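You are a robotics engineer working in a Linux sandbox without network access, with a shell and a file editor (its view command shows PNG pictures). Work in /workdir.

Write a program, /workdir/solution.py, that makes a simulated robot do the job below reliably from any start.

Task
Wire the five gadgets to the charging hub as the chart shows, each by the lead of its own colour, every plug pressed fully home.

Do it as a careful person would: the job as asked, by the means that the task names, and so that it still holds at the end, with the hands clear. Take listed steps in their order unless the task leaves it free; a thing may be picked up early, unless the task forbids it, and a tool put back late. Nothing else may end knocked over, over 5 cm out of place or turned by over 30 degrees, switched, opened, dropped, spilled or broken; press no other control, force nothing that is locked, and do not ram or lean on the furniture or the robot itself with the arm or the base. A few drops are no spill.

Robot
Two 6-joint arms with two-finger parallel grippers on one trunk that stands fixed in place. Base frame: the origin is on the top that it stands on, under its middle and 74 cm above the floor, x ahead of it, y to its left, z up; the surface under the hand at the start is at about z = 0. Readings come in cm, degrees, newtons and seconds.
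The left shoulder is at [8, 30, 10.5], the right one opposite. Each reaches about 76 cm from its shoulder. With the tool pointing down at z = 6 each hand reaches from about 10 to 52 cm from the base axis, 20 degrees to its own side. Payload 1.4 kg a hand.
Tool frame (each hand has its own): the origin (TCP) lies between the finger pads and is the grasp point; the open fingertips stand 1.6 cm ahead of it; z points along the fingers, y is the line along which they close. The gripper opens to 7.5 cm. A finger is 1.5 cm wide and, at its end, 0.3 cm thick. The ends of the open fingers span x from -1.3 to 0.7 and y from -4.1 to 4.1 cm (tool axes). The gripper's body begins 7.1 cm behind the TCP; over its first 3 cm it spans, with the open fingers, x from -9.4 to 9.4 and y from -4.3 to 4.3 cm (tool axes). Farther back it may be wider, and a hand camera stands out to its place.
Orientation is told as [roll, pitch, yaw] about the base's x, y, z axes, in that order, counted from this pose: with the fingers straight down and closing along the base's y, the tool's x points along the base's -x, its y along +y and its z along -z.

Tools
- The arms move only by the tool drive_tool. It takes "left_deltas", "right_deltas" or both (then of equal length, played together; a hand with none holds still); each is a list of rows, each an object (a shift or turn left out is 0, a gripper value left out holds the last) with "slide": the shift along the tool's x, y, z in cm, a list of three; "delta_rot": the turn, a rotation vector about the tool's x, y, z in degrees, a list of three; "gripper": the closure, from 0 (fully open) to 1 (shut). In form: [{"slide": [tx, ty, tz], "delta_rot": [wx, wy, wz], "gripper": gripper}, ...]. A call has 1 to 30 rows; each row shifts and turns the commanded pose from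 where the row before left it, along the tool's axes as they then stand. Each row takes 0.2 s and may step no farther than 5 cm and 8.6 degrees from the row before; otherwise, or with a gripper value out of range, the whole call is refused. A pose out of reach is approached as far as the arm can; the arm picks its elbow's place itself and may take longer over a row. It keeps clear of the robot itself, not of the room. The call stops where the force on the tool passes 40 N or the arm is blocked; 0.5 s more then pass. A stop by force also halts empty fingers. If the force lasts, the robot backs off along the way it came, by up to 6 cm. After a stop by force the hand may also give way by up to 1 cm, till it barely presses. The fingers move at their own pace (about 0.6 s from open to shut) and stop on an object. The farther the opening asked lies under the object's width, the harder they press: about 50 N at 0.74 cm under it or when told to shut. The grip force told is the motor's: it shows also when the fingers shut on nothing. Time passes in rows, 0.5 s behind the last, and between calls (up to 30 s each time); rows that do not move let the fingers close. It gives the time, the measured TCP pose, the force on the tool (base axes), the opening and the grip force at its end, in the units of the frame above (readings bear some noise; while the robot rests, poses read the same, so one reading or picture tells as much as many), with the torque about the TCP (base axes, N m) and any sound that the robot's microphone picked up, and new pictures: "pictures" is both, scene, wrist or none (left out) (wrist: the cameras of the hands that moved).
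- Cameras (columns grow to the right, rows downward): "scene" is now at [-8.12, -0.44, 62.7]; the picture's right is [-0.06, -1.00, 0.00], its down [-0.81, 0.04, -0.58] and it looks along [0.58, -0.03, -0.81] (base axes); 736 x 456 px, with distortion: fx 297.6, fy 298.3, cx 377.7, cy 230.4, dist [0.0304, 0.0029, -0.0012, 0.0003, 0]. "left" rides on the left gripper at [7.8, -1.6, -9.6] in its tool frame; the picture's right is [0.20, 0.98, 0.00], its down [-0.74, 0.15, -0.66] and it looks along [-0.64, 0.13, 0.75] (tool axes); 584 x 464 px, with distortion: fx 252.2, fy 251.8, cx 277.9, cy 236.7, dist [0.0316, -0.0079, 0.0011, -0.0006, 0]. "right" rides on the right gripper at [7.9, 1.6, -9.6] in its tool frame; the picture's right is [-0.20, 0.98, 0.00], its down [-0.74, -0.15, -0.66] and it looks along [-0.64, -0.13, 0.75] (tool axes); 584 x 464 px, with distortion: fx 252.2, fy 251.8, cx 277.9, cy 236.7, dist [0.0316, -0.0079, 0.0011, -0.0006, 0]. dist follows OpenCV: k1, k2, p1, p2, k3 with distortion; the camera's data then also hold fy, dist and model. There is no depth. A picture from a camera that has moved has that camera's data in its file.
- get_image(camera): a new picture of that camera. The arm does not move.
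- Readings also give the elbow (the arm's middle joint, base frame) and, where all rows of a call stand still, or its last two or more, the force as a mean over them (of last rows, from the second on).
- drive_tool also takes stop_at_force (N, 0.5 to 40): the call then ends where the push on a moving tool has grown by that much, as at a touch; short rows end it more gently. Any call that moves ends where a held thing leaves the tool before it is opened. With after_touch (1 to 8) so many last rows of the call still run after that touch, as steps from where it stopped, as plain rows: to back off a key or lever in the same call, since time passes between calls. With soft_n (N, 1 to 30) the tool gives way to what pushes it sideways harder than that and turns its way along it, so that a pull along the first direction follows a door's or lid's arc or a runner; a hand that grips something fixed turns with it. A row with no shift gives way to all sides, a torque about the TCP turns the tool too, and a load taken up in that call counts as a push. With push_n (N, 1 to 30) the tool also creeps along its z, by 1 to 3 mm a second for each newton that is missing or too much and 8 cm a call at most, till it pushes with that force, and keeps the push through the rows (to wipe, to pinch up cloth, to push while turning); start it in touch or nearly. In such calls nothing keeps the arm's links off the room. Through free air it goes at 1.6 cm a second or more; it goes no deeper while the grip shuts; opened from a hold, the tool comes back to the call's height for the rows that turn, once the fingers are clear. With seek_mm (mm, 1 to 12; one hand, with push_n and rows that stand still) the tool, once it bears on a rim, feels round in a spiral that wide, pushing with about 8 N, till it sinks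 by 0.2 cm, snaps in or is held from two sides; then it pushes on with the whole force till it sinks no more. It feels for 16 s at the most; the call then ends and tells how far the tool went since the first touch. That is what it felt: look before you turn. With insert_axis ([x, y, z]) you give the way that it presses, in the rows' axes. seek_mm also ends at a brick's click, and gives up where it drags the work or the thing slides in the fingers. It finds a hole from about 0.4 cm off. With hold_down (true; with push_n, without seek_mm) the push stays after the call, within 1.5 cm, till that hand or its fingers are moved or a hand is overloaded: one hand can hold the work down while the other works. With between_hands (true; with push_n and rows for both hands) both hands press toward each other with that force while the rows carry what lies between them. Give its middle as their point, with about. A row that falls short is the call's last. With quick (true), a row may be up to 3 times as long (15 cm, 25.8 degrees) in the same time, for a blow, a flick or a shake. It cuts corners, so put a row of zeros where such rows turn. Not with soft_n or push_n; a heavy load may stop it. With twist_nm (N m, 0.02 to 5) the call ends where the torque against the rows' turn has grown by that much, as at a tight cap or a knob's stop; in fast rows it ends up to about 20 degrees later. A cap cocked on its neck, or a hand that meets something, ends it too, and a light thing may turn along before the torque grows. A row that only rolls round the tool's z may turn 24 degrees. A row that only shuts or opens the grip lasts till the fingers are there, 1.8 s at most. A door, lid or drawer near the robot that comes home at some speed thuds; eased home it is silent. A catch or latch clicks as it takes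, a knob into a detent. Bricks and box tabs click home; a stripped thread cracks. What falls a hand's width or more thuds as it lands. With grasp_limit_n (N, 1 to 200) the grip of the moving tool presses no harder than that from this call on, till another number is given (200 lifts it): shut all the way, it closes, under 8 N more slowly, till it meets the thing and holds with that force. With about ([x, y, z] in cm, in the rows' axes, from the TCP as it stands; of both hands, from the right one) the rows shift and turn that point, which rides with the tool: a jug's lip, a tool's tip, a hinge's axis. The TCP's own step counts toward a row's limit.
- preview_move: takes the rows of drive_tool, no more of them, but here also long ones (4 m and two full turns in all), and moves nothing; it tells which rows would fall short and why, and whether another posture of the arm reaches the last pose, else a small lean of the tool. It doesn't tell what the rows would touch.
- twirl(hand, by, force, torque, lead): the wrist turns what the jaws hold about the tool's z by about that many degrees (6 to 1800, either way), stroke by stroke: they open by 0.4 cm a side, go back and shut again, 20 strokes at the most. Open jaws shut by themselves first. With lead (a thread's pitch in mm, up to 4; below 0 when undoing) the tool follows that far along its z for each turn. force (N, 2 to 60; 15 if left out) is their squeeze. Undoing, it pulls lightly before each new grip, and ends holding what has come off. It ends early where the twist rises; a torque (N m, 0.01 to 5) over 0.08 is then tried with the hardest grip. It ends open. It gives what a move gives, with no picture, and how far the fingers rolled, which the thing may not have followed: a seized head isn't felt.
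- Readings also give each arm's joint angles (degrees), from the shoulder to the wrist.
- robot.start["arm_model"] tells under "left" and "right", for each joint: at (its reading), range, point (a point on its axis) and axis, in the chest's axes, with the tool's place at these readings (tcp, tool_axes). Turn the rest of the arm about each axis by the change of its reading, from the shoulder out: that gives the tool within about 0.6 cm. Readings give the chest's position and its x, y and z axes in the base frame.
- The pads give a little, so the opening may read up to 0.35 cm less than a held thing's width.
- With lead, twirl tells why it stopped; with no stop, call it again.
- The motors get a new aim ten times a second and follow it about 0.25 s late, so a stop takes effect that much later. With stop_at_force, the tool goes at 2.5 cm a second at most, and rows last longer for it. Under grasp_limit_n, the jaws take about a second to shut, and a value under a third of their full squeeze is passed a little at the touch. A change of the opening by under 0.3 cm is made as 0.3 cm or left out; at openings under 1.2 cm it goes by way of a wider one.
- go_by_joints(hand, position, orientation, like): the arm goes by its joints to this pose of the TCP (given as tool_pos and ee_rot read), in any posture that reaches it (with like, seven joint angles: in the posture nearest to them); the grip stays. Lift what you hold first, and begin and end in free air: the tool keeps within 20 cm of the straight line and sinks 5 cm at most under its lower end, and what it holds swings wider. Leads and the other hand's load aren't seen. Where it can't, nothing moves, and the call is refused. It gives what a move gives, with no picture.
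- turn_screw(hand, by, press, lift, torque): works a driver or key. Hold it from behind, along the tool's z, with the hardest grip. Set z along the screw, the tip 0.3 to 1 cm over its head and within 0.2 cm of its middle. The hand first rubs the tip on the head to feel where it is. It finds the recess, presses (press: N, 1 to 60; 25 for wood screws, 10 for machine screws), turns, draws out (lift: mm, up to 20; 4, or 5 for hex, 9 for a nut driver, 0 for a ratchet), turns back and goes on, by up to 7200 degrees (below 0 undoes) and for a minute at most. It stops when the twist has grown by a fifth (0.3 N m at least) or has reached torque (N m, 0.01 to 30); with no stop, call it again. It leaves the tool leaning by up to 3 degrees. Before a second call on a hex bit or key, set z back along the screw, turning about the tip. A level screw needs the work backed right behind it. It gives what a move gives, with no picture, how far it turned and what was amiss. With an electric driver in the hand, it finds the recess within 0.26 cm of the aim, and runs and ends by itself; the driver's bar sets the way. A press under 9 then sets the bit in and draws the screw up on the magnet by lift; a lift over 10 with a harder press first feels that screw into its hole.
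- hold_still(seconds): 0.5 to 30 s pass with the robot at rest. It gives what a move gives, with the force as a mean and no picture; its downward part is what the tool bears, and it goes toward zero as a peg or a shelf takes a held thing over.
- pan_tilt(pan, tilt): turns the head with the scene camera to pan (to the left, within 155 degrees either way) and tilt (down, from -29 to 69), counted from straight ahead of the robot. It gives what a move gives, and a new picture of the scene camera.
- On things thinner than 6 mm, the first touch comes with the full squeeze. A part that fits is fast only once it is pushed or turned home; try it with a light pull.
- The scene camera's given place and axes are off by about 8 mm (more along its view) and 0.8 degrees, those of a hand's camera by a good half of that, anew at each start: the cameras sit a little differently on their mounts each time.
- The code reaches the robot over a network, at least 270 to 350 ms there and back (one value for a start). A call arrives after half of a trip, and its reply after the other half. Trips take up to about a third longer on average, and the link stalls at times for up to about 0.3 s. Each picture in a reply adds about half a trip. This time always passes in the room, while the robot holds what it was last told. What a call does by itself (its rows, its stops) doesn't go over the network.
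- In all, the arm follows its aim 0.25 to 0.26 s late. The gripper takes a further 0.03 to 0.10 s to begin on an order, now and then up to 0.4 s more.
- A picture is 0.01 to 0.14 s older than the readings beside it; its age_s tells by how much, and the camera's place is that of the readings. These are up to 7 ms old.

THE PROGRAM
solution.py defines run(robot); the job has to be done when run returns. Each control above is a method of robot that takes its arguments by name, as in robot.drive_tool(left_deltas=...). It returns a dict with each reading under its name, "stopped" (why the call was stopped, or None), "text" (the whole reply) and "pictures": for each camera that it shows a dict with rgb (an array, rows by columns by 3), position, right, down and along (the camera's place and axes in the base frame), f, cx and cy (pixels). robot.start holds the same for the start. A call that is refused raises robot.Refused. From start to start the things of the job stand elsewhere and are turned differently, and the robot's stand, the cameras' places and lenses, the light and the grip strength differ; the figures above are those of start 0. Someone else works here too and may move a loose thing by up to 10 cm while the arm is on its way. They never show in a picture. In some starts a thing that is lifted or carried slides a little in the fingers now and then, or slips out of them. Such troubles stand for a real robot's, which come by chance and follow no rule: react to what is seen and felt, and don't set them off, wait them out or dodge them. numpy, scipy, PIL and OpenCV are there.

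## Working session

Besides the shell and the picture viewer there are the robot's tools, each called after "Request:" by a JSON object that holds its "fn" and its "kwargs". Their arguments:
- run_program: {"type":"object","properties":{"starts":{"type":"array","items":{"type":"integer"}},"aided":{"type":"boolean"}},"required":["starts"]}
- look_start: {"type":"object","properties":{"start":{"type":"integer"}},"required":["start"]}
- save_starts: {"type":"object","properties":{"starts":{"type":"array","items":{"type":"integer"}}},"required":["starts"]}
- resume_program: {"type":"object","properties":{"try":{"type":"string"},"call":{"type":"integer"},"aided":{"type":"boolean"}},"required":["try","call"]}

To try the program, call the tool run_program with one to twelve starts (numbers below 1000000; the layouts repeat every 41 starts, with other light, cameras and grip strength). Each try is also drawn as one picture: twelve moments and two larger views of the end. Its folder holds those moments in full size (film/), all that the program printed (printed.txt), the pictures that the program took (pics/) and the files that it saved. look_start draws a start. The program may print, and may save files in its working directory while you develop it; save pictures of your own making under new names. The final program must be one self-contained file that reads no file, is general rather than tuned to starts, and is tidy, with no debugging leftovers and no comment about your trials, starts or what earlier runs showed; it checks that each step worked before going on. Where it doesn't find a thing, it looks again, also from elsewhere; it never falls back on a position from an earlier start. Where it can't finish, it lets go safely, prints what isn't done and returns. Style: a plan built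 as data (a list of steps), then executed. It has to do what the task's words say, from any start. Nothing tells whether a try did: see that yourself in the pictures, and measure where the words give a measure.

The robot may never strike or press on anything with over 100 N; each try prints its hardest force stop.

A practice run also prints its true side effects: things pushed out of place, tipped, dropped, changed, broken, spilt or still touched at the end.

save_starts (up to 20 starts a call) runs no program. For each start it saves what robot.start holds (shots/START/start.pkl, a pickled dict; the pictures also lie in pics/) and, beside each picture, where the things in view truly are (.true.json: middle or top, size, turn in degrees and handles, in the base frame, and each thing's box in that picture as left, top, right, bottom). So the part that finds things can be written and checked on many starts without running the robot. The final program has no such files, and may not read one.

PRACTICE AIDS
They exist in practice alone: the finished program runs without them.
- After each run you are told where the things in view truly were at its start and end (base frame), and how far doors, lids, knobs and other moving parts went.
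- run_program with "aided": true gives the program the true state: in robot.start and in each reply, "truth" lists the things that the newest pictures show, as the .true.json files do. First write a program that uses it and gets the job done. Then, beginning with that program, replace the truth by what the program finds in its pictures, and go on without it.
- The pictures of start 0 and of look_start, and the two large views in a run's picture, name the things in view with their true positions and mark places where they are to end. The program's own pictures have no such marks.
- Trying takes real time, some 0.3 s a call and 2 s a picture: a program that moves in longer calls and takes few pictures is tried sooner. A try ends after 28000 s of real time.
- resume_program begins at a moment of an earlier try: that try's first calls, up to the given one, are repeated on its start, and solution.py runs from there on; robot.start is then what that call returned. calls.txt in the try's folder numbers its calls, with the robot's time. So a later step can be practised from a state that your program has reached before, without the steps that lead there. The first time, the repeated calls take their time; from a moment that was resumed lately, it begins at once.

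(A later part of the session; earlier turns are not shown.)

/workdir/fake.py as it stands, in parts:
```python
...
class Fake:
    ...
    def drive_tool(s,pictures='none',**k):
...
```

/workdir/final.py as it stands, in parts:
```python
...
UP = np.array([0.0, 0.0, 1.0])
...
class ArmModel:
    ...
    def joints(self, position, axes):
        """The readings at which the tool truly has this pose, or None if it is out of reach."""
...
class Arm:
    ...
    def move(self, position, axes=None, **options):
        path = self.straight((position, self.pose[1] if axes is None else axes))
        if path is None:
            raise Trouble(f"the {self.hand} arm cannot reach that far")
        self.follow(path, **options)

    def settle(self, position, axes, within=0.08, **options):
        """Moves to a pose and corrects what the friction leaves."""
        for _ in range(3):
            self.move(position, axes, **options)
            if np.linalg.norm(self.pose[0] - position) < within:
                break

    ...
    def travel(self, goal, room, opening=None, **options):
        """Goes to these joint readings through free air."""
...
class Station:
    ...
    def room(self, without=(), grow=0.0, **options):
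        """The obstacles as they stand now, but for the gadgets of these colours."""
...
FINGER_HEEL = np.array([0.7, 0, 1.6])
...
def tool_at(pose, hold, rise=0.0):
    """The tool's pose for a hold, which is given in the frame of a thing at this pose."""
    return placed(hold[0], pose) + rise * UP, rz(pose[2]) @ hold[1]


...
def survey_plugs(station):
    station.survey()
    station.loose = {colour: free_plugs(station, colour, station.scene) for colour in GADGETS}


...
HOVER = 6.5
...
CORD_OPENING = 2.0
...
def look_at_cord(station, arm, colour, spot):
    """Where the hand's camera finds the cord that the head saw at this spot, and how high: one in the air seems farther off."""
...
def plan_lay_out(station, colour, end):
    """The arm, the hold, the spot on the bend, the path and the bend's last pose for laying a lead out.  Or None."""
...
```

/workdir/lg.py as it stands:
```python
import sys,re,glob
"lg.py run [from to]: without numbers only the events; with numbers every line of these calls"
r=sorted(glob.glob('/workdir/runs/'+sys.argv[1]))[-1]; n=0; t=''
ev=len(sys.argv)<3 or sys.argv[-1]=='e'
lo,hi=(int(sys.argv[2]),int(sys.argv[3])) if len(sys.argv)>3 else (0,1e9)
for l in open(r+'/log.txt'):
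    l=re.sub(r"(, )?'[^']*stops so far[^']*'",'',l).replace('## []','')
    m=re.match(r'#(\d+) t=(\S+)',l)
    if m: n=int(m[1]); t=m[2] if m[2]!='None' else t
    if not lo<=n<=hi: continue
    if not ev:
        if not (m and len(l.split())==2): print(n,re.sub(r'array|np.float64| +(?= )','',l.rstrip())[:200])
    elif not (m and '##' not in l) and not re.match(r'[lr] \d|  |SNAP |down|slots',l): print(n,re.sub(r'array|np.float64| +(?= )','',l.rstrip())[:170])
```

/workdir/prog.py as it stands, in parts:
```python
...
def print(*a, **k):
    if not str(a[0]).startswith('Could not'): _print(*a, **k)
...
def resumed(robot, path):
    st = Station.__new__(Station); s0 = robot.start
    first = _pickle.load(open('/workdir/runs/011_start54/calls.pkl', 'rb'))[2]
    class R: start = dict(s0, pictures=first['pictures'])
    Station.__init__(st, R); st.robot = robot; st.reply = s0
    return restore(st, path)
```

```bash
cd /workdir && python3 lg.py 032_start224 122 165 | cut -c1-220; grep -h "cord held" runs/032_*/printed.txt | awk '{print $(NF-1), $NF}' | sort | uniq -c | head -50
```

```text
122 r 7 [ 32.69 -29.58 29.7 ] [-0.4 -0.6 -0.2 0.3 -0.3 -0.4] [ 0.3 1. -2.5] 5.18
123 #123 t=309.1 go_by_joints
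124 r 10 [ 27.21 -29.6 60.24] [ 2.1 -0.2 -0.2 -1.1 2. -0.6] [ 0. -0.9 1.7] 5.18
124 SNAP 124
125 #125 t=313.3 pan_tilt scene
125  gadget red [48.39 25.15 0.22] 0.64 [-0.12 -0.3 -6.58]
125  gadget blue [47.09 15.5 -0.08] 0.76 [ 0.47 -0.03 -0.18]
125  gadget white [ 48.08 -16.69 0.68] 0.74 [ 0.63 -0.16 1.17]
125  gadget yellow [ 47.29 -28.02 -0.1 ] 0.7 [-0.08 -0.06 2.19]
125  gadget green [ 47. -39.45 0.02] 0.7 [ 0.03 0.08 -0.25]
125  plugs red [([14.9, 28.7, 88.0], 1.0, 1.78), ([19.4, 28.4, 83.5], 1.0, 1.33)]
125  plugs blue [([30.7, 29.4, 77.2], 1.0, 2.04), ([35.0, 28.0, 72.7], 1.0, 1.62), ([21.7, -72.8, 54.3], 0.07, 2.21)]
125  plugs white [([23.5, -2.5, 108.7], 1.0, 2.28), ([27.6, -1.2, 111.2], 1.0, 1.91)]
125  plugs yellow [([27.0, -26.7, 82.4], 1.0, 1.64), ([22.5, -26.2, 79.6], 1.0, 2.03), ([20.1, -49.1, -84.2], -0.07, 0.73)]
125  plugs green [([34.5, -5.0, 110.2], 1.0, 2.02), ([38.5, -3.4, 110.7], 1.0, 1.66)]
125 slots {'blue': ([47.12, 15.57, 0. ]), 'red': ([48.37, 25.37, 0. ]), 'white': ([ 48.12, -16.83, 0. ]), 'yellow': ([ 47.27, -28.02, 0. ]), 'green': ([ 46.97, -39.45, 0. ])}
125 STEP plug the green lead into the mosquito trap
125 SNAP 125
126 #126 t=319.8 pan_tilt scene
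126  gadget red [48.4 25.16 0.25] 0.63 [-0.18 -0.34 -6.03]
126  gadget blue [47.09 15.52 0.12] 0.76 [ 0.48 -0.06 -0.19]
126  gadget white [ 48.1 -16.69 0.6 ] 0.74 [ 0.6 -0.19 1.18]
126  gadget yellow [ 47.29 -28.05 -0.52] 0.71 [-0.02 -0.04 1.21]
126  gadget green [ 46.97 -39.39 0.61] 0.7 [0.02 0.05 1.14]
126  plugs red [([14.9, 28.7, 88.0], 1.0, 1.79), ([19.4, 28.4, 83.1], 1.0, 1.33)]
126  plugs blue [([30.7, 29.4, 77.2], 1.0, 2.04), ([35.0, 28.0, 72.7], 1.0, 1.61), ([21.8, -73.0, 52.8], 0.07, 2.21)]
126  plugs white [([23.5, -2.5, 108.7], 1.0, 2.28), ([27.6, -1.2, 111.3], 1.0, 1.9)]
126  plugs yellow [([27.0, -26.7, 83.5], 1.0, 1.64), ([22.5, -26.2, 78.6], 1.0, 2.07), ([20.0, -49.2, -86.4], -0.1, 0.72)]
126  plugs green [([34.5, -5.0, 111.2], 1.0, 2.01), ([38.5, -3.4, 111.2], 1.0, 1.66)]
126 STATE green [ 38.49 -3.42 111.21] False 0.1 True False [ 34.46 -5.03 111.22]
126 LAY green gadget [ 34.48 -31.07 195.21] right 20 {'gadget': ([ 35.77, -30.14, 70.45]), 'hub': ([ 31.67, -28.73, 70.46])} 12.597960208998916
127 r 10 [ 32.44 -29.61 30.58] [-0.2 0.4 0.6 0.4 -0.1 -0.3] [ 0.5 -0.7 -0.6] 5.18
128 #128 t=332.1 right
128 r 7 [ 34.12 -31.3 8.26] [-0.3 0.6 0.8 -0.6 -0.2 -0.3] [-0.5 0.7 1.6] 2.0
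128 cord [ 0.03 -0.1 0. ] 0.1 0.0 1.0 0.94
129 r 3 [ 33.8 -31.27 3.25] [-0.1 0.6 0.6 -0.7 0.1 0.1] [ 0.2 -0.5 0.2] 2.0
130 r 1 [ 33.86 -31.33 3.3 ] [-0.3 -0.1 -0.1 -0.4 -0.2 0. ] [-0.7 0.4 0.2] 2.0
131 r 5 [ 33.87 -31.31 1.79] [ 0. 1.2 1.1 -1.7 0.3 0.1] [-1.5 -0.2 9.2] 1.97
131 down [-0.02 0.03 0.05] [-1.5 -0.2 9.2]
132 r 1 [ 34. -31.28 1.74] [ 0. 1.1 1. -1.2 0.4 0.1] [-2.1 -0.2 6.9] 0.03
132 width 0.03 0.4
133 r 3 [ 33.75 -31.31 2.63] [-0.1 -0.5 -0.7 0.4 0.4 -0.1] [ 0.1 0.4 -2. ] 0.0
133 cord held 0.0 43.8
133  raise the fingers have not closed on the green cord alone
133 TROUBLE the fingers have not closed on the green cord alone
134 r 2 [ 33.81 -31.37 1.8 ] [-0. 0.9 0.4 -0.4 0.1 -0.1] [-1.4 -0.2 5.2] 0.0
135 r 1 [ 33.8 -31.25 1.76] [-0. 0.8 0.4 -0.4 0.5 -0.1] [-0.5 1.3 2.1] 1.59
136 r 5 [ 33.66 -31.29 8.61] [-0.1 -0.7 -0.7 0.2 0.1 0. ] [-0.7 0.6 -1.6] 1.59
136 STEP plug the green lead into the mosquito trap
137 r 6 [ 32.52 -29.83 29.51] [ 0.6 -0.1 -1. 0.5 0.6 0.5] [-0.5 -1.3 -1.4] 1.59
138 #138 t=347.8 go_by_joints
139 r 10 [ 27.39 -29.5 60.04] [-0.1 -0.5 0.1 -1.8 -0.1 0.3] [-0.2 1.5 -2.5] 1.59
139 SNAP 139
140 #140 t=352.1 pan_tilt scene
140  gadget red [48.38 25.15 0.24] 0.63 [-0.18 -0.38 -3.11]
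140  gadget blue [47.09 15.5 -0.06] 0.76 [ 0.49 -0.05 -0.21]
140  gadget white [ 48.09 -16.71 0.24] 0.74 [ 0.44 -0.15 -1.33]
140  gadget yellow [ 47.3 -28.04 -0.4 ] 0.71 [-0.09 -0.07 2.47]
140  gadget green [ 47. -39.5 -0.72] 0.7 [-0.01 0.16 1.74]
140  plugs red [([14.9, 28.7, 88.5], 1.0, 1.78), ([19.4, 28.4, 83.7], 1.0, 1.32)]
140  plugs blue [([30.7, 29.4, 77.2], 1.0, 2.04), ([35.0, 28.0, 72.7], 1.0, 1.61), ([19.1, -53.6, -176.6], 0.13, 2.15)]
140  plugs white [([23.5, -2.5, 109.0], 1.0, 2.28), ([27.6, -1.2, 110.3], 1.0, 1.91)]
140  plugs yellow [([27.0, -26.7, 83.2], 1.0, 1.64), ([22.5, -26.2, 79.0], 1.0, 2.05), ([20.2, -49.3, -80.8], -0.07, 0.74)]
140  plugs green []
140  raise no hand can get at the green plug for the gadget
140 TROUBLE no hand can get at the green plug for the gadget
140 STEP plug the green lead into the mosquito trap
140 SNAP 140
141 #141 t=358.8 pan_tilt scene
141  gadget red [48.39 25.15 0.26] 0.63 [-0.18 -0.33 -6.14]
141  gadget blue [47.09 15.49 -0.32] 0.76 [ 0.45 -0.02 0.33]
141  gadget white [ 48.1 -16.7 0.52] 0.74 [ 0.61 -0.14 1.4 ]
141  gadget yellow [ 47.28 -28.02 -0.23] 0.71 [-0.05 -0.07 2.57]
141  gadget green [ 47.01 -39.48 -0.26] 0.69 [-0.04 0.22 3.76]
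141  plugs red [([14.9, 28.7, 88.5], 1.0, 1.78), ([19.4, 28.4, 83.2], 1.0, 1.32)]
141  plugs blue [([30.7, 29.4, 77.2], 1.0, 2.04), ([35.0, 28.0, 72.7], 1.0, 1.62), ([20.9, -72.2, 48.6], 0.07, 2.21)]
141  plugs white [([23.5, -2.5, 109.0], 1.0, 2.3), ([27.6, -1.2, 110.6], 1.0, 1.93)]
141  plugs yellow [([27.0, -26.7, 83.8], 1.0, 1.65), ([22.5, -26.2, 78.9], 1.0, 2.06), ([20.2, -49.3, -81.4], -0.06, 0.75)]
141  plugs green []
141  raise no hand can get at the green plug for the gadget
141 TROUBLE no hand can get at the green plug for the gadget
141 STEP plug the green lead into the mosquito trap
141 SNAP 141
142 #142 t=365.5 pan_tilt scene
142  gadget red [48.38 25.13 -0.05] 0.63 [-0.13 -0.34 -6.06]
142  gadget blue [47.09 15.49 -0.16] 0.76 [ 0.47 -0.02 0.19]
142  gadget white [ 48.09 -16.71 0.22] 0.74 [ 0.62 -0.09 1.74]
142  gadget yellow [ 47.28 -28.03 -0.22] 0.71 [-0.09 -0. 2.71]
142  gadget green [ 47.02 -39.5 -0.57] 0.7 [-0.05 0.17 -1.28]
142  plugs red [([14.9, 28.7, 88.5], 1.0, 1.77), ([19.4, 28.4, 83.0], 1.0, 1.32), ([14.5, 21.7, -93.1], -0.24, 0.62)]
142  plugs blue [([30.7, 29.4, 77.2], 1.0, 2.04), ([35.0, 28.0, 73.4], 1.0, 1.62), ([21.1, -72.5, 50.5], 0.07, 2.21)]
142  plugs white [([23.5, -2.5, 108.0], 1.0, 2.29), ([27.6, -1.2, 110.4], 1.0, 1.92)]
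142  plugs yellow [([27.0, -26.7, 83.2], 1.0, 1.65), ([22.5, -26.2, 79.6], 1.0, 2.07), ([20.1, -49.3, -82.1], -0.09, 0.74)]
142  plugs green []
142  raise no hand can get at the green plug for the gadget
142 TROUBLE no hand can get at the green plug for the gadget
142 STEP plug the blue lead into the battery pack
142 SNAP 142
143 #143 t=372.2 pan_tilt scene
143  gadget red [48.38 25.14 0.09] 0.63 [-0.17 -0.3 -5.49]
143  gadget blue [47.08 15.49 -0.23] 0.76 [ 0.51 -0.03 0.76]
143  gadget white [ 48.08 -16.71 0.17] 0.73 [ 0.45 -0.2 -1.48]
143  gadget yellow [ 47.29 -28.02 -0.15] 0.7 [-0.08 -0.04 2.63]
143  gadget green [ 46.96 -39.41 0.33] 0.7 [-0.03 0.02 -1.69]
143  plugs red [([14.9, 28.7, 89.8], 1.0, 1.78), ([19.4, 28.4, 83.2], 1.0, 1.3)]
143  plugs blue [([30.7, 29.4, 77.2], 1.0, 2.03), ([35.0, 28.0, 72.7], 1.0, 1.61), ([21.4, -72.6, 65.4], 0.07, 2.21)]
143  plugs white [([23.5, -2.5, 108.7], 1.0, 2.28), ([27.6, -1.2, 111.2], 1.0, 1.91)]
143  plugs yellow [([27.0, -26.7, 82.9], 1.0, 1.66), ([22.5, -26.2, 79.1], 1.0, 2.07), ([20.1, -49.2, -84.5], -0.08, 0.74)]
143  plugs green []
143 STATE blue [34.99 28.01 72.73] True 0.1 False True [30.68 29.39 77.21]
143 LAY blue gadget [ 27.56 11.23 168.73] right 0 {'gadget': ([30.66, 4.34, 59.53]), 'hub': ([26.78, 6.67, 64. ])} 3.4569768909662173
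144 #144 t=381.7 ## ['heard: thud, thud']
144 r 10 [ 32.45 -29.81 30.65] [0.5 0.4 0.7 0.4 0.4 0.1] [-0.3 1.2 -0.4] 1.59
145 #145 t=387.6 right
145 r 25 [27.72 11.05 8.1 ] [ 0.3 0.6 -0.3 -0.2 0.4 -0.4] [-2. -5.2 -0.7] 2.0
145 cord [0.06 0.29 0. ] -0.3 0.0 1.0 0.45
146 r 4 [27.73 11.64 3.42] [ 0.3 0.9 0.5 -0.4 0.2 -0.3] [ 0.7 -0.6 -0.3] 2.0
147 r 1 [27.79 11.47 3.1 ] [ 0.2 0.8 -0.1 0.3 0.1 -0.6] [-1.4 -3.3 1. ] 2.0
148 r 1 [27.65 11.45 3.21] [ 0.4 0.2 -0.5 0.1 0.2 -0.2] [-0.1 -1.7 -1.2] 2.0
149 r 5 [27.7 11.51 1.89] [ 0.1 1.4 0.9 -1.2 -0.1 0.4] [-0.9 -1.6 6.2] 2.0
149 down [ 0.03 -0. 0.29] [-0.9 -1.6 6.2]
150 r 1 [27.74 11.53 1.9 ] [ 0.1 1.4 0.9 -1.1 -0.2 0.3] [0.7 0.1 4.4] 0.3
150 width 0.3 0.4
151 r 2 [27.75 11.5 2.37] [ 0.2 0.4 -0.4 0.1 -0.3 0.2] [-0.2 0.9 -0.2] 0.3
151 cord held 0.3 9.1
152 r 30 [24.16 -1.94 13.87] [-0.1 -0.9 0.8 -0.6 -0.3 0.3] [1.6 2.8 1.3] 0.3
153 r 11 [ 19.68 -10.15 2.34] [ 0.2 -0.7 0.9 -0.7 -0.4 0.1] [ 2.3 1.7 -0.2] 0.3
154 r 2 [ 19.59 -10.36 1.77] [-0.1 0.8 0.4 -0.4 -0.3 -0.1] [-0.7 -2. 3.5] 0.3
155 r 1 [19.84 -9.82 1.81] [-0. 0.8 0.5 0.9 -0.3 -0.1] [-0.8 -0.6 2. ] 2.0
156 r 5 [ 19.69 -10.46 8.07] [ 0.1 -0.4 -0.7 0.1 -0. 0.4] [ 0.5 -0.2 -1.2] 2.0
157 r 24 [ 32.54 -29.65 29.53] [-0.4 -0.4 -0.6 0.2 -0.3 0.6] [ 0.5 0.1 -1.8] 2.0
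158 #158 t=417.8 go_by_joints
159 r 10 [ 27.25 -29.59 60.22] [ 1.8 -0.2 -0.3 -1. 1.7 -0.5] [-0.1 1.9 -2.1] 2.0
159 SNAP 159
160 #160 t=422.1 pan_tilt scene
160  gadget red [48.39 25.16 0.43] 0.63 [-0.26 -0.3 -7.85]
160  gadget blue [47.09 15.5 0. ] 0.75 [ 0.48 -0.04 -0.13]
160  gadget white [ 48.09 -16.71 0.36] 0.74 [ 0.45 -0.22 -1.66]
160  gadget yellow [ 47.29 -28.07 -0.8 ] 0.71 [-0.02 -0.01 2.09]
160  gadget green [ 46.97 -39.46 -0.29] 0.7 [-0.01 0.18 3.7 ]
160  plugs red [([14.9, 28.7, 88.4], 1.0, 1.78), ([19.4, 28.4, 83.0], 1.0, 1.33)]
160  plugs blue [([30.2, 4.0, 63.3], 1.0, 1.65), ([24.0, 7.0, 65.4], 1.0, 1.9), ([27.8, -3.2, -86.8], 0.34, 1.24)]
160  plugs white [([23.5, -2.5, 110.5], 1.0, 2.31), ([27.9, -1.3, 106.1], 1.0, 1.81), ([31.0, -11.3, 110.1], -0.03, 0.85)]
160  plugs yellow [([27.0, -26.7, 82.4], 1.0, 1.66), ([22.5, -26.2, 78.9], 1.0, 2.07), ([20.1, -49.3, -82.6], -0.09, 0.72)]
160  plugs green [([35.2, -29.3, -93.5], 0.93, 1.34), ([40.3, -30.7, -71.2], 0.92, 1.41), ([40.1, -14.3, -105.7], 0.4, 1.08), ([44.2, -4.6, 70.3], 0.38, 1.05), ([44.1, -5.8, 63.1], 0.38, 0.97)]
160 STATE blue [30.19 3.96 63.35] True 0.08 False True [23.97 6.96 65.41]
160 TAKE blue gadget [30.19 3.96 63.35] right
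161 r 10 [ 32.47 -29.69 30.56] [ 0.2 0.5 0.4 0.6 0.3 -0.1] [-0.2 0.3 1.8] 2.0
162 #162 t=433.9 right
162 r 12 [28.87 1.53 8.04] [ 0.2 0.8 0.3 -0.5 -0.3 -0.4] [0.9 0. 1.4] 2.92
162 close look [30.19 3.96 63.35] [([0.2, 0.72, 0.81], 1.0, 1.5)]
163 r 3 [28.9 1.79 3.2 ] [ 0.3 0.9 0.1 -0.4 -0.3 -0.4] [0. 0.4 1.5] 2.92
164 r 3 [28.9 1.8 1.82] [ 0.2 1.7 0.7 -1.8 0.1 -0.4] [-2.5 -6. 10.6] 2.92
164 down [-0.04 -0.05 0.16] [-2.5 -6. 10.6]
165 r 1 [28.98 2. 1.79] [ 0.2 1.4 0.7 -1.1 0.3 -0.3] [-0.6 -1. 3.3] 1.3
165 width 1.3 1.4
```

```bash
cd /workdir && ls runs/032_start224 | head -20; cat lg.py; for r in runs/032_*; do python3 lg.py $(basename $r) 0 900 | grep -E "cord held| width .* 0.4$" | awk '{printf "%s | ", $0} END {print ""}' | sed 's/cord held//g; s/width//g; s/ 0.4 |/ /g'; done
```

```text
calls.pkl
calls.txt
calls00052.pkl
calls00250.pkl
calls00395.pkl
film
film.png
log.txt
pics
printed.txt
solution.py
state102.pkl
state124.pkl
state125.pkl
state139.pkl
state140.pkl
state141.pkl
state142.pkl
state159.pkl
state193.pkl
import sys,re,glob
"lg.py run [from to]: without numbers only the events; with numbers every line of these calls"
r=sorted(glob.glob('/workdir/runs/'+sys.argv[1]))[-1]; n=0; t=''
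ev=len(sys.argv)<3 or sys.argv[-1]=='e'
lo,hi=(int(sys.argv[2]),int(sys.argv[3])) if len(sys.argv)>3 else (0,1e9)
for l in open(r+'/log.txt'):
    l=re.sub(r"(, )?'[^']*stops so far[^']*'",'',l).replace('## []','')
    m=re.match(r'#(\d+) t=(\S+)',l)
    if m: n=int(m[1]); t=m[2] if m[2]!='None' else t
    if not lo<=n<=hi: continue
    if not ev:
        if not (m and len(l.split())==2): print(n,re.sub(r'array|np.float64| +(?= )','',l.rstrip())[:200])
    elif not (m and '##' not in l) and not re.match(r'[lr] \d|  |SNAP |down|slots',l): print(n,re.sub(r'array|np.float64| +(?= )','',l.rstrip())[:170])
99  0.26  100  0.26 10.5 | 116  0.26  117  0.26 20.4 | 176  0.23  177  0.23 21.1 | 273  0.3  274  0.3 12.1 | 289  0.26  290  0.26 18.6 | 352  0.3  353  0.3 13.1 | 436  0.3  437  0.3 12.4 | 
98  0.16  99  0.28 15.8 | 137  0.0  138  0.0 32.3 | 153  0.18  154  0.18 27.4 | 171  0.3  172  0.3 13.4 | 381  0.28  382  0.28 15.6 | 409  0.23  410  0.21 25.8 | 429  0.23  430  0.23 23.0 | 
236  0.29  237  0.29 14.7 | 253  0.29  254  0.29 11.4 | 322  0.29  323  0.29 11.0 | 388  0.24  389  0.24 22.5 | 455  0.14  456  0.29 11.5 | 
164  0.27  165  0.24 21.3 | 227  0.31  228  0.27 14.4 | 315  0.07  316  0.1 57.0 | 353  0.31  354  0.31 12.6 | 
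132  0.03  133  0.0 43.8 | 150  0.3  151  0.3 9.1 | 201  0.27  202  0.27 12.7 | 218  0.11  219  0.27 13.3 | 277  0.0  278  0.0 0.0 | 289  0.22  290  0.22 22.8 | 306  0.3  307  0.3 10.9 | 409  0.3  410  0.3 8.6 | 425  0.3  426  0.27 12.7 | 489  0.27  490  0.27 12.8 | 507  0.32  508  0.3 7.2 | 
266  0.29  267  0.29 15.2 | 282  0.29  283  0.27 14.1 | 344  0.3  345  0.29 10.0 | 405  0.32  406  0.32 8.8 | 
123  0.29  124  0.29 14.4 | 187  0.23  188  0.23 28.7 | 254  0.22  255  0.22 29.6 | 316  0.27  317  0.27 15.8 | 333  0.26  334  0.27 14.9 | 
155  0.33  156  0.3 7.8 | 259  0.26  260  0.26 13.2 | 302  0.3  303  0.3 10.3 | 536  0.26  537  0.26 16.1 | 
112  0.26  113  0.26 19.4 | 178  0.26  179  0.26 20.3 | 302  0.26  303  0.26 20.4 | 335  0.27  336  0.27 12.7 | 407  0.31  408  0.31 10.2 | 473  0.29  474  0.29 13.4 | 
112  0.28  113  0.28 15.1 | 177  0.14  178  0.28 11.1 | 241  0.28  242  0.28 14.9 | 367  0.25  368  0.22 25.2 | 399  0.17  400  0.17 26.8 | 416  0.22  417  0.25 22.2 | 
103  0.34  104  0.31 7.3 | 195  0.2  196  0.2 29.7 | 305  0.24  306  0.24 18.8 | 323  0.27  324  0.27 14.3 | 
116  0.18  117  0.18 16.3 | 180  0.1  181  0.29 12.3 | 215  0.27  216  0.27 19.9 | 284  0.22  285  0.22 31.4 | 399  0.32  400  0.3 8.1 | 416  0.26  417  0.26 23.7 | 
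```

```bash
cd /workdir && grep -n "def pinch" -A22 parts_030/p8a_leads.py | tail -12; grep -n "def take_cord" -A14 parts_030/p8a_leads.py; grep -n "def grip\|def shut" -A10 parts_030/p5_motion.py; for r in runs/030_*; do echo -n "$r: "; python3 lg.py $(basename $r) 0 900 | grep -E "cord held| width .* 0.4$" | awk '{printf "%s | ", $0} END {print ""}' | sed 's/cord held//g; s/width//g; s/ 0.4 |/ /g'; done
```

```text
268-    arm.station.second_look = None
269-    note("down", arm.pose[0] - tool_at(pose, hold)[0], arm.force)  #DEV
270-    arm.grip(opening)
271-    note("width", arm.opening, width)  #DEV
272-
273-
274-def take_plug(station, arm, colour, end, pose, hold):
275-    """Looks at a lying plug from close by and grips it.  Gives False if it stands on edge between the fingers."""
276-    shape, other = plug_shape(colour, end), other_end(end)
277-    arm.travel(arm.model.joints(*tool_at(pose, hold, HOVER)), station.room(), opening=shape.width + 1.5, look=True)
278-    seen = look_closely(station, arm, colour, shape, pose)
279-    station.misses.append((colour, pose))
307:def take_cord(station, arm, colour, spot, hold):
308-    arm.travel(arm.model.joints(*tool_at(spot, hold, HOVER)), station.room(), opening=CORD_OPENING, look=True)
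309-    station.misses.append((colour, spot))
310-    seen, height = look_at_cord(station, arm, colour, spot)
311-    hold = hold[0] + (height > 2) * (height - 0.4) * UP, hold[1]
312-    pinch(arm, seen, hold, 0.4, CORD_GRIP)
313-    arm.move(*tool_at(seen, hold, 1.0), step=1.0)
314-    note("cord held", arm.opening, station.reply[arm.hand + "_gripper_force"])  #DEV
315-    if not CORD_GRIP + 0.04 < arm.opening < 0.5:
316-        raise Trouble(f"the fingers have not closed on the {colour} cord alone")
317-    station.misses.pop()
318-
319-
320-def is_free(station, colour, spot):
321-    return crowding(station, colour, spot, 0, 0.6) < CROWDED and not was_missed(station, colour, spot)
141:    def grip(self, opening):
142-        self.drive([], opening=opening)
143-        self.rest_height = self.pose[0][2]
144-
145-    def look(self):
146-        """What the hand's camera shows now, and the pixels that the hand itself hides."""
147-        pictures = self.station.reply.get("pictures") or {}
148-        if self.hand not in pictures:
149-            pictures = self.station.robot.get_image(camera=self.hand)["pictures"]
150-        view = View(pictures[self.hand], self.model.camera(self.q))
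151-        return view, covered(view, self.solids(self.q, self.opening)[:3], 3)
runs/030_start183: 173  0.31  174  0.29 10.2 | 320  0.31  321  0.31 10.6 | 378  0.29  379  0.29 11.8 | 437  0.31  438  0.31 9.5 | 481  0.29  482  0.29 12.0 | 626  0.32  627  0.31 9.7 | 751  0.29  752  0.29 11.5 | 
runs/030_start184: 188  0.33  189  0.3 6.9 | 217  0.31  218  0.31 8.0 | 359  0.31  360  0.31 7.2 | 387  0.29  388  0.29 10.2 | 456  0.31  457  0.31 7.5 | 530  0.31  531  0.31 7.7 | 558  0.3  559  0.3 7.7 | 648  0.33  649  0.31 7.8 | 665  0.3  666  0.3 8.9 | 
runs/030_start185: 140  0.21  141  0.21 59.3 | 231  0.32  232  0.29 9.3 | 457  0.32  458  0.29 9.8 | 
runs/030_start186: 148  0.5  149  0.25 45.4 | 168  0.32  169  0.32 7.7 | 339  0.29  340  0.29 9.5 | 
runs/030_start189: 125  0.31  126  0.3 9.5 | 185  0.31  186  0.31 6.5 | 373  0.3  374  0.29 8.7 | 390  0.3  391  0.3 9.7 | 480  0.32  481  0.31 7.9 | 
runs/030_start192: 138  0.31  139  0.3 8.1 | 304  0.52  305  0.52 16.2 | 334  0.32  335  0.31 8.9 | 353  0.31  354  0.32 6.0 | 557  0.31  558  0.31 7.4 | 654  0.31  655  0.31 6.0 | 
runs/030_start194: 320  7.46  321  7.46 52.4 | 335  7.48  336  7.48 54.2 | 350  7.5  351  7.5 55.0 | 365  7.5  366  7.5 55.0 | 391  7.5  392  7.5 55.2 | 406  7.5  407  7.5 54.8 | 421  7.52  422  7.52 54.9 | 436  7.52  437  7.52 55.3 | 451  7.52  452  7.52 55.1 | 621  7.52  622  7.52 55.1 | 636  7.52  637  7.52 54.7 | 706  7.52  707  7.52 54.5 | 
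runs/030_start197: 153  0.29  154  0.32 7.4 | 170  0.22  171  0.32 9.5 | 238  0.32  239  0.32 6.4 | 321  0.32  322  0.32 7.0 | 380  0.32  381  0.32 7.6 | 471  0.29  472  0.29 8.8 | 491  0.32  492  0.29 7.9 | 553  0.32  554  0.32 7.3 | 
runs/030_start200: 174  0.3  175  0.3 10.4 | 256  0.3  257  0.3 7.0 | 355  0.33  356  0.33 8.6 | 421  0.3  422  0.3 7.7 | 487  0.33  488  0.3 6.8 | 568  0.3  569  0.3 11.7 | 
runs/030_start201: 117  0.31  118  0.31 11.0 | 227  0.31  228  0.31 9.3 | 
runs/030_start221: 115  0.33  116  0.33 5.8 | 199  0.33  200  0.33 6.8 | 268  0.33  269  0.33 7.2 | 333  0.3  334  0.3 5.9 | 
runs/030_start222: 152  0.27  153  0.27 9.1 | 250  0.31  251  0.31 8.8 | 302  0.31  303  0.31 8.1 | 369  0.27  370  0.27 10.8 | 516  0.31  517  0.31 9.4 | 546  0.31  547  0.31 8.6 | 564  0.27  565  0.27 9.0 | 
```

```bash
cd /workdir && grep -n "CORD_GRIP =" parts_030/p8a_leads.py; for r in runs/030_*; do echo "$r: "; python3 lg.py $(basename $r) | grep -E "##|TROUBLE" | grep -v "heard: snap'" | cut -c1-150 | head -14; done | head -120
```

```text
186:CORD_GRIP = 0.18  # the full squeeze would sink a cord into the pads, where it is not felt and may cling
runs/030_start183: 
137 #137 t=340.0 ## ['stopped in row 1 (right hand): the held thing left the tool; the commanded pose is now the measured one']
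137 TROUBLE the right arm stopped: stopped in row 1 (right hand): the held thing left the tool; the commanded pose is now the measured one
149 #149 t=369.4 ## ['stopped in row 1 (right hand): the held thing left the tool; the commanded pose is now the measured one']
149 TROUBLE the right arm stopped: stopped in row 1 (right hand): the held thing left the tool; the commanded pose is now the measured one
161 #161 t=400.3 ## ['stopped in row 1 (right hand): the held thing left the tool; the commanded pose is now the measured one']
161 TROUBLE the right arm stopped: stopped in row 1 (right hand): the held thing left the tool; the commanded pose is now the measured one
191 #191 t=481.2 ## ['stopped in row 1 (right hand): the held thing left the tool; the commanded pose is now the measured one']
191 TROUBLE the right arm stopped: stopped in row 1 (right hand): the held thing left the tool; the commanded pose is now the measured one
293 #293 t=746.9 ## ['stopped in row 1 (right hand): the held thing left the tool; the commanded pose is now the measured one']
293 TROUBLE the right arm stopped: stopped in row 1 (right hand): the held thing left the tool; the commanded pose is now the measured one
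294 #294 t=748.3 ## ['stopped in row 1 (right hand): the held thing left the tool; the commanded pose is now the measured one']
306 #306 t=776.3 ## ['stopped in row 1 (right hand): the held thing left the tool; the commanded pose is now the measured one']
306 TROUBLE the right arm stopped: stopped in row 1 (right hand): the held thing left the tool; the commanded pose is now the measured one
336 #336 t=855.0 ## ['stopped in row 1 (right hand): the held thing left the tool; the commanded pose is now the measured one']
runs/030_start184: 
205 #205 t=523.8 ## ['stopped in row 1 (right hand): the held thing left the tool; the commanded pose is now the measured one']
205 TROUBLE the right arm stopped: stopped in row 1 (right hand): the held thing left the tool; the commanded pose is now the measured one
206 #206 t=525.7 ## ['stopped in row 1 (right hand): the held thing left the tool; the commanded pose is now the measured one']
282 #282 t=723.7 ## ['stopped in row 1 (right hand): the held thing left the tool; the commanded pose is now the measured one']
282 TROUBLE the right arm stopped: stopped in row 1 (right hand): the held thing left the tool; the commanded pose is now the measured one
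294 #294 t=750.0 ## ['stopped in row 1 (right hand): the held thing left the tool; the commanded pose is now the measured one']
294 TROUBLE the right arm stopped: stopped in row 1 (right hand): the held thing left the tool; the commanded pose is now the measured one
307 #307 t=778.0 ## ['stopped in row 1 (right hand): the held thing left the tool; the commanded pose is now the measured one']
307 TROUBLE the right arm stopped: stopped in row 1 (right hand): the held thing left the tool; the commanded pose is now the measured one
308 #308 t=778.8 ## ['stopped in row 1 (right hand): the held thing left the tool; the commanded pose is now the measured one']
320 #320 t=806.3 ## ['stopped in row 1 (right hand): the held thing left the tool; the commanded pose is now the measured one']
320 TROUBLE the right arm stopped: stopped in row 1 (right hand): the held thing left the tool; the commanded pose is now the measured one
333 #333 t=834.7 ## ['stopped in row 1 (right hand): the held thing left the tool; the commanded pose is now the measured one']
333 TROUBLE the right arm stopped: stopped in row 1 (right hand): the held thing left the tool; the commanded pose is now the measured one
runs/030_start185: 
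98 #98 t=246.6 ## ['stopped in row 1 (right hand): the held thing left the tool; the commanded pose is now the measured one']
98 TROUBLE the right arm stopped: stopped in row 1 (right hand): the held thing left the tool; the commanded pose is now the measured one
112 #112 t=277.3 ## ['stopped in row 1 (right hand): the held thing left the tool; the commanded pose is now the measured one']
112 TROUBLE the right arm stopped: stopped in row 1 (right hand): the held thing left the tool; the commanded pose is now the measured one
127 #127 t=307.9 ## ['stopped in row 1 (right hand): the held thing left the tool; the commanded pose is now the measured one']
127 TROUBLE the right arm stopped: stopped in row 1 (right hand): the held thing left the tool; the commanded pose is now the measured one
128 #128 t=309.6 ## ['stopped in row 1 (right hand): the held thing left the tool; the commanded pose is now the measured one']
141 TROUBLE the fingers have not closed on the green cord alone
203 #203 t=501.2 ## ['stopped in row 1 (right hand): the held thing left the tool; the commanded pose is now the measured one']
203 TROUBLE the right arm stopped: stopped in row 1 (right hand): the held thing left the tool; the commanded pose is now the measured one
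218 #218 t=534.9 ## ['stopped in row 1 (right hand): the held thing left the tool; the commanded pose is now the measured one']
218 TROUBLE the right arm stopped: stopped in row 1 (right hand): the held thing left the tool; the commanded pose is now the measured one
219 #219 t=535.9 ## ['stopped in row 1 (right hand): the held thing left the tool; the commanded pose is now the measured one']
316 #316 t=782.3 ## ['stopped in row 1 (right hand): the held thing left the tool; the commanded pose is now the measured one']
runs/030_start186: 
233 #233 t=602.2 ## ['stopped in row 1 (left hand): the held thing left the tool; the commanded pose is now the measured one']
233 TROUBLE the left arm stopped: stopped in row 1 (left hand): the held thing left the tool; the commanded pose is now the measured one
246 TROUBLE this is the red plug for the hub
327 TROUBLE the left arm cannot reach that far
runs/030_start189: 
305 #305 t=792.6 ## ['stopped in row 1 (right hand): the held thing left the tool; the commanded pose is now the measured one']
305 TROUBLE the right arm stopped: stopped in row 1 (right hand): the held thing left the tool; the commanded pose is now the measured one
319 #319 t=823.6 ## ['stopped in row 1 (right hand): the held thing left the tool; the commanded pose is now the measured one']
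319 TROUBLE the right arm stopped: stopped in row 1 (right hand): the held thing left the tool; the commanded pose is now the measured one
320 #320 t=824.4 ## ['stopped in row 1 (right hand): the held thing left the tool; the commanded pose is now the measured one']
332 #332 t=853.5 ## ['stopped in row 1 (right hand): the held thing left the tool; the commanded pose is now the measured one']
332 TROUBLE the right arm stopped: stopped in row 1 (right hand): the held thing left the tool; the commanded pose is now the measured one
347 #347 t=886.2 ## ['stopped in row 1 (right hand): the held thing left the tool; the commanded pose is now the measured one']
347 TROUBLE the right arm stopped: stopped in row 1 (right hand): the held thing left the tool; the commanded pose is now the measured one
360 #360 t=914.3 ## ['stopped in row 1 (right hand): the held thing left the tool; the commanded pose is now the measured one']
360 TROUBLE the right arm stopped: stopped in row 1 (right hand): the held thing left the tool; the commanded pose is now the measured one
452 #452 t=1161.0 ## ['stopped in row 1 (left hand): the held thing left the tool; the commanded pose is now the measured one']
452 TROUBLE the left arm stopped: stopped in row 1 (left hand): the held thing left the tool; the commanded pose is now the measured one
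453 #453 t=1162.4 ## ['stopped in row 1 (left hand): the held thing left the tool; the commanded pose is now the measured one']
runs/030_start192: 
125 #125 t=331.9 ## ['stopped in row 1 (left hand): the held thing left the tool; the commanded pose is now the measured one']
125 TROUBLE the left arm stopped: stopped in row 1 (left hand): the held thing left the tool; the commanded pose is now the measured one
204 #204 t=543.0 ## ['stopped in row 1 (left hand): the held thing left the tool; the commanded pose is now the measured one']
204 TROUBLE the left arm stopped: stopped in row 1 (left hand): the held thing left the tool; the commanded pose is now the measured one
217 #217 t=575.7 ## ['stopped in row 1 (left hand): the held thing left the tool; the commanded pose is now the measured one']
217 TROUBLE the left arm stopped: stopped in row 1 (left hand): the held thing left the tool; the commanded pose is now the measured one
232 #232 t=611.5 ## ['stopped in row 1 (left hand): the held thing left the tool; the commanded pose is now the measured one']
232 TROUBLE the left arm stopped: stopped in row 1 (left hand): the held thing left the tool; the commanded pose is now the measured one
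247 #247 t=647.2 ## ['stopped in row 1 (left hand): the held thing left the tool; the commanded pose is now the measured one']
247 TROUBLE the left arm stopped: stopped in row 1 (left hand): the held thing left the tool; the commanded pose is now the measured one
248 #248 t=648.9 ## ['stopped in row 1 (left hand): the held thing left the tool; the commanded pose is now the measured one']
259 #259 t=678.6 ## ['stopped in row 1 (left hand): the held thing left the tool; the commanded pose is now the measured one']
259 TROUBLE the left arm stopped: stopped in row 1 (left hand): the held thing left the tool; the commanded pose is now the measured one
289 #289 t=752.4 ## ['stopped in row 1 (left hand): the held thing left the tool; the commanded pose is now the measured one']
runs/030_start194: 
95 TROUBLE the gadgets do not stand against the rail
128 TROUBLE the mosquito trap was missed
135 TROUBLE the gadgets do not stand against the rail
136 TROUBLE the gadgets do not stand against the rail
144 #144 t=364.3 ## ['stopped in row 1 (left hand): the held thing left the tool; the commanded pose is now the measured one']
144 TROUBLE the left arm stopped: stopped in row 1 (left hand): the held thing left the tool; the commanded pose is now the measured one
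145 #145 t=365.8 ## ['stopped in row 2 (left hand): the held thing left the tool; the commanded pose is now the measured one']
202 #202 t=514.8 ## ['stopped in row 1 (left hand): the held thing left the tool; the commanded pose is now the measured one']
202 TROUBLE the left arm stopped: stopped in row 1 (left hand): the held thing left the tool; the commanded pose is now the measured one
203 #203 t=516.1 ## ['stopped in row 1 (left hand): the held thing left the tool; the commanded pose is now the measured one']
216 #216 t=545.1 ## ['stopped in row 1 (left hand): the held thing left the tool; the commanded pose is now the measured one']
216 TROUBLE the left arm stopped: stopped in row 1 (left hand): the held thing left the tool; the commanded pose is now the measured one
217 #217 t=546.4 ## ['stopped in row 1 (left hand): the held thing left the tool; the commanded pose is now the measured one']
228 #228 t=573.1 ## ['stopped in row 1 (left hand): the held thing left the tool; the commanded pose is now the measured one']
runs/030_start197: 
127 #127 t=320.6 ## ['stopped in row 1 (right hand): the held thing left the tool; the commanded pose is now the measured one']
127 TROUBLE the right arm stopped: stopped in row 1 (right hand): the held thing left the tool; the commanded pose is now the measured one
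140 #140 t=352.0 ## ['stopped in row 1 (right hand): the held thing left the tool; the commanded pose is now the measured one']
140 TROUBLE the right arm stopped: stopped in row 1 (right hand): the held thing left the tool; the commanded pose is now the measured one
255 #255 t=670.4 ## ['stopped in row 1 (left hand): the held thing left the tool; the commanded pose is now the measured one']
255 TROUBLE the left arm stopped: stopped in row 1 (left hand): the held thing left the tool; the commanded pose is now the measured one
268 #268 t=702.2 ## ['stopped in row 1 (left hand): the held thing left the tool; the commanded pose is now the measured one']
268 TROUBLE the left arm stopped: stopped in row 1 (left hand): the held thing left the tool; the commanded pose is now the measured one
281 #281 t=732.2 ## ['stopped in row 1 (left hand): the held thing left the tool; the commanded pose is now the measured one']
281 TROUBLE the left arm stopped: stopped in row 1 (left hand): the held thing left the tool; the commanded pose is now the measured one
282 #282 t=733.3 ## ['stopped in row 1 (left hand): the held thing left the tool; the commanded pose is now the measured one']
294 #294 t=764.0 ## ['stopped in row 1 (left hand): the held thing left the tool; the commanded pose is now the measured one']
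294 TROUBLE the left arm stopped: stopped in row 1 (left hand): the held thing left the tool; the commanded pose is now the measured one
307 #307 t=796.3 ## ['stopped in row 1 (left hand): the held thing left the tool; the commanded pose is now the measured one']
runs/030_start200: 
150 #150 t=377.7 ## ['stopped in row 1 (left hand): the held thing left the tool; the commanded pose is now the measured one']
150 TROUBLE the left arm stopped: stopped in row 1 (left hand): the held thing left the tool; the commanded pose is now the measured one
162 #162 t=408.5 ## ['stopped in row 1 (left hand): the held thing left the tool; the commanded pose is now the measured one']
162 TROUBLE the left arm stopped: stopped in row 1 (left hand): the held thing left the tool; the commanded pose is now the measured one
241 #241 t=616.9 ## ['stopped in row 1 (right hand): the held thing left the tool; the commanded pose is now the measured one']
241 TROUBLE the right arm stopped: stopped in row 1 (right hand): the held thing left the tool; the commanded pose is now the measured one
273 #273 t=698.1 ## ['stopped in row 1 (right hand): the held thing left the tool; the commanded pose is now the measured one']
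273 TROUBLE the right arm stopped: stopped in row 1 (right hand): the held thing left the tool; the commanded pose is now the measured one
287 #287 t=728.8 ## ['stopped in row 1 (right hand): the held thing left the tool; the commanded pose is now the measured one']
```

```bash
cd /workdir && cat devhead.py | head -80; cat build.py
```

```text
import pickle as _pickle, time as _time
_log = None
LIMIT = 800
def note(*a):
    global _log
    if _log is None: _log = open('log.txt', 'w')
    np.set_printoptions(precision=2, suppress=True, linewidth=200)
    print(*a, file=_log, flush=True)
_init = Trouble.__init__
def _told(s, *a): note('  raise', *a); _init(s, *a)
Trouble.__init__ = _told
_print = print
def print(*a, **k):
    if not str(a[0]).startswith('Could not'): _print(*a, **k)
class Recorder:
    def __init__(s, robot):
        s._r = robot; s.start = robot.start; s.Refused = robot.Refused; s.n = 0; s.f = open('calls.pkl', 'wb'); _pickle.dump(('start', {}, s.start), s.f)
    def __getattr__(s, name):
        def f(**k):
            if s.n > LIMIT: raise RuntimeError('call limit')
            r = getattr(s._r, name)(**k); s.n += 1
            if s.f.tell() > 30e6: s.f.close(); s.f = open(f'calls{s.n:05d}.pkl', 'wb')
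            _pickle.dump((name, k, r), s.f); s.f.flush()
            t = [l for l in r['text'].split('\n') if not l.startswith(('left_', 'right_', 'chest', 'head', 't:', 'left joints', 'right joints', 'taken')) and 'stops so far' not in l]
            note(f'#{s.n} t={r.get("t")}', name if name != 'drive_tool' else '', *list(r.get('pictures') or {}), *(['##', t] if t else []))
            return r
        return f
_PLAIN = ('hub', 'wall', 'ports', 'gadgets', 'measured', 'plugged', 'snaps', 'pops', 'misses', 'on_top', 'pushes')
def snap(st):
    if not isinstance(st.robot, Recorder): return
    d = {k: getattr(st, k) for k in _PLAIN if hasattr(st, k)}; d['head'] = st.head.errors
    d['arms'] = [dict(errors=a.model.errors, mount=a.model.mount, told=a.told, lead=a.lead, parked=a.parked) for a in st.arms]
    _pickle.dump(d, open(f'state{st.robot.n}.pkl', 'wb')); note('SNAP', st.robot.n)
def restore(st, path):
    d = _pickle.load(open(path, 'rb'))
    for k in _PLAIN:
        if k in d: setattr(st, k, d[k])
    st.head.errors = d['head']; st.plugged = list(st.plugged)
    for a, e in zip(st.arms, d['arms']):
        a.model.errors, a.model.mount, a.told, a.lead, a.parked = e['errors'], e['mount'], e['told'], e['lead'], e['parked']
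    if isinstance(st.robot, Recorder): st.robot.n = int(re.findall(r'state(\d+)', path)[0])
    return st
def resumed(robot, path):
    st = Station.__new__(Station); s0 = robot.start
    first = _pickle.load(open('/workdir/runs/011_start54/calls.pkl', 'rb'))[2]
    class R: start = dict(s0, pictures=first['pictures'])
    Station.__init__(st, R); st.robot = robot; st.reply = s0
    return restore(st, path)
import glob,sys,re
src=''.join(open(f).read() for f in sorted(glob.glob('/workdir/parts/p*.py')))
clean=''.join(l for l in src.splitlines(True) if not l.rstrip().endswith('#DEV'))
open('/workdir/final.py','w').write(clean.rstrip()+'\n')
dev=src+'\n'+open('/workdir/devhead.py').read()
open('/workdir/prog.py','w').write(dev)
if len(sys.argv)>1:
    extra=open(sys.argv[1]).read() if sys.argv[1].endswith('.py') else ''
    open('/workdir/solution.py','w').write(clean.rstrip()+'\n' if sys.argv[1]=='final' else dev+'\n'+extra+'\n_run=run\ndef run(robot):\n    try: _run(Recorder(robot))\n    except Exception as e:\n        import traceback; note(traceback.format_exc()); print("CRASH", repr(e)[:150])\n')
```

```bash
cd /workdir && cat > x.py <<'EOT'
def run(robot):
    station = resumed(robot, '/workdir/runs/032_start224/state125.pkl')
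    survey_plugs(station)
    arm, hold, spot, path, bend = plan_lay_out(station, 'green', 'gadget')
    arm.travel(arm.model.joints(*tool_at(spot, hold, HOVER)), station.room(), opening=CORD_OPENING, look=True)
    seen, height = look_at_cord(station, arm, 'green', spot)
    arm.settle(*tool_at(seen, hold, 1.6), within=0.12, step=2.0)
    arm.move(*tool_at(seen, hold, -0.35), push=(0 * UP, FINGER_HEEL), step=0.7)
    def go(rows, **k):
        r = robot.drive_tool(**{arm.hand + '_deltas': [({} if o is None else {'gripper': 1 - o / 7.5}) for o in rows]}, pictures='none', **k)
        return (r[arm.hand + '_width'], r[arm.hand + '_gripper_force'], 'STOP' if r['stopped'] else '', round(r['t'], 1))
    variants = {'lim5': [([0], 5), ([None], 5), ([0], 12), ([None], 12)],
                'ramp': [([1.2, 0.9, 0.6, 0.25], 200), ([0], 12), ([None], 12)],
                'o.05': [([0.05], 12), ([None], 12)],
                'o.1': [([0.1], 200), ([None], 200)],
                'o.6': [([0.55], 200), ([0], 7), ([None], 7)]}
    for name, steps in variants.items():
        for k in range(5):
            out = [go(rows, grasp_limit_n=l) for rows, l in steps]
            print(name, *out, go([1.5], grasp_limit_n=200))
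EOT
python3 build.py x.py && python3 -c "import prog"
```

```text
(no output)
```

Request:
{"fn": "resume_program", "kwargs": {"try": "runs/032_start224", "call": 125}}

```text
start 224: the program ran to its end; ended at 458 s after 102 calls; force stops 0; side effects: none; picture: runs/033_start224/film.png
truly, at the start (base frame, cm): red lead middle [16.0, 14.0, 0.2]; red wide plug middle [15.0, 27.5, 0.5], turned -5.0 degrees; red small plug middle [19.3, 27.2, 0.6], turned -5.0 degrees; blue lead middle [29.7, 17.9, 0.2]; blue wide plug middle [30.4, 28.0, 0.5], turned -17.0 degrees; blue small plug middle [34.6, 26.6, 0.5], turned -17.0 degrees; white lead middle [29.2, -12.4, 0.2]; white wide plug middle [23.9, -3.8, 0.5], turned 19.0 degrees; white small plug middle [28.1, -2.5, 0.5], turned 19.0 degrees; yellow lead middle [23.2, -41.4, 0.3]; yellow wide plug middle [22.5, -27.4, 0.5], turned -6.0 degrees; yellow small plug middle [26.9, -27.8, 0.6], turned -6.0 degrees; green lead middle [35.7, -19.6, 0.2]; green wide plug middle [34.9, -6.2, 0.5], turned 21.0 degrees; green small plug middle [39.0, -4.7, 0.5], turned 21.0 degrees; pocket radio middle [45.6, 21.2, 4.3], turned -74.0 degrees
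truly, at the end (base frame, cm): red lead middle [16.0, 14.0, 0.2]; red wide plug middle [15.0, 27.5, 0.5], turned -5.0 degrees; red small plug middle [19.3, 27.2, 0.6], turned -5.0 degrees; blue lead middle [29.7, 17.9, 0.2]; blue wide plug middle [30.4, 28.0, 0.5], turned -17.0 degrees; blue small plug middle [34.6, 26.6, 0.5], turned -17.0 degrees; white lead middle [29.2, -12.4, 0.2]; white wide plug middle [23.9, -3.8, 0.5], turned 19.0 degrees; white small plug middle [28.1, -2.5, 0.5], turned 19.0 degrees; yellow lead middle [23.2, -41.4, 0.3]; yellow wide plug middle [22.5, -27.4, 0.5], turned -6.0 degrees; yellow small plug middle [26.9, -27.8, 0.6], turned -6.0 degrees; green lead middle [35.4, -19.8, 0.2]; green wide plug middle [34.9, -6.5, 0.5], turned 13.0 degrees; green small plug middle [39.0, -4.6, 0.5], turned 18.0 degrees; emergency lantern middle [47.4, -28.2, 7.5], turned -90.0 degrees
lim5 (1.73, 2.9, '', 338.1) (1.73, 3.3, '', 339.1) (0.27, 12.8, '', 340.6) (0.27, 12.5, '', 341.7) (1.49, 0.0, '', 342.9)
lim5 (0.08, 58.1, '', 344.4) (0.08, 57.7, '', 345.4) (0.08, 57.6, '', 346.5) (0.08, 57.5, '', 347.6) (1.46, 0.1, '', 348.8)
lim5 (0.08, 57.7, '', 350.6) (0.08, 58.1, '', 351.7) (0.08, 58.4, '', 352.7) (0.08, 58.1, '', 353.8) (1.46, 0.0, '', 355.0)
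lim5 (0.11, 57.9, '', 356.6) (0.08, 58.5, '', 357.7) (0.08, 57.3, '', 358.7) (0.08, 58.5, '', 359.8) (1.49, 0.1, '', 361.0)
lim5 (0.24, 24.7, '', 362.6) (0.24, 24.1, '', 363.7) (0.24, 24.3, '', 364.7) (0.24, 24.1, '', 365.8) (1.51, 0.0, '', 367.0)
ramp (0.3, 5.1, '', 368.7) (0.08, 57.6, '', 370.0) (0.08, 57.5, '', 371.0) (1.46, 0.1, '', 372.2)
ramp (0.3, 5.4, 'STOP', 375.3) (0.08, 57.9, '', 376.5) (0.08, 58.1, '', 377.6) (1.46, 0.1, '', 378.8)
ramp (0.24, 3.0, '', 381.7) (0.0, 45.9, '', 382.8) (0.0, 45.5, '', 383.8) (1.49, 0.0, '', 385.1)
ramp (0.19, 0.4, '', 386.7) (0.0, 46.4, '', 387.8) (0.0, 46.3, '', 388.8) (1.51, 0.0, '', 390.1)
ramp (0.24, 0.1, '', 392.9) (0.0, 46.0, '', 394.5) (0.0, 46.1, '', 395.6) (1.51, 0.0, '', 396.8)
o.05 (0.24, 14.5, '', 398.3) (0.24, 14.3, '', 399.3) (1.46, 0.0, '', 400.6)
o.05 (0.19, 22.2, '', 402.0) (0.19, 22.6, '', 403.1) (1.51, 0.0, '', 404.3)
o.05 (0.14, 31.8, '', 405.9) (0.14, 31.2, '', 407.0) (1.54, 0.1, '', 408.2)
o.05 (0.19, 24.4, '', 409.9) (0.19, 23.6, '', 411.0) (1.51, 0.1, '', 412.2)
o.05 (0.24, 15.3, '', 413.6) (0.24, 15.6, '', 414.7) (1.46, 0.1, '', 415.9)
o.1 (0.0, 45.7, '', 417.1) (0.0, 45.9, '', 418.2) (1.51, 0.1, '', 419.4)
o.1 (0.0, 47.0, '', 420.9) (0.0, 46.8, '', 421.9) (1.49, 0.1, '', 423.1)
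o.1 (0.0, 45.9, '', 424.4) (0.0, 46.2, '', 425.4) (1.49, 0.0, '', 426.7)
o.1 (0.0, 46.3, '', 427.9) (0.0, 46.4, '', 429.0) (1.51, 0.0, '', 430.2)
o.1 (0.05, 58.0, '', 431.4) (0.05, 57.8, '', 432.4) (1.46, 0.0, '', 433.7)
o.6 (0.54, 0.1, '', 434.9) (0.27, 7.8, '', 436.5) (0.27, 7.8, '', 437.5) (1.49, 0.1, '', 438.6)
o.6 (0.57, 0.0, '', 439.9) (0.14, 36.4, '', 440.9) (0.14, 35.6, '', 441.9) (1.54, 0.1, '', 443.2)
o.6 (0.49, 0.1, '', 444.4) (0.27, 9.0, '', 446.1) (0.27, 8.7, '', 447.2) (1.46, 0.0, '', 448.4)
o.6 (0.54, 0.0, '', 449.7) (0.14, 37.4, '', 450.9) (0.14, 37.3, '', 452.0) (1.54, 0.1, '', 453.2)
o.6 (0.46, 0.0, '', 454.4) (0.08, 43.6, '', 455.6) (0.08, 43.7, '', 456.7) (1.49, 0.1, '', 457.9)
```

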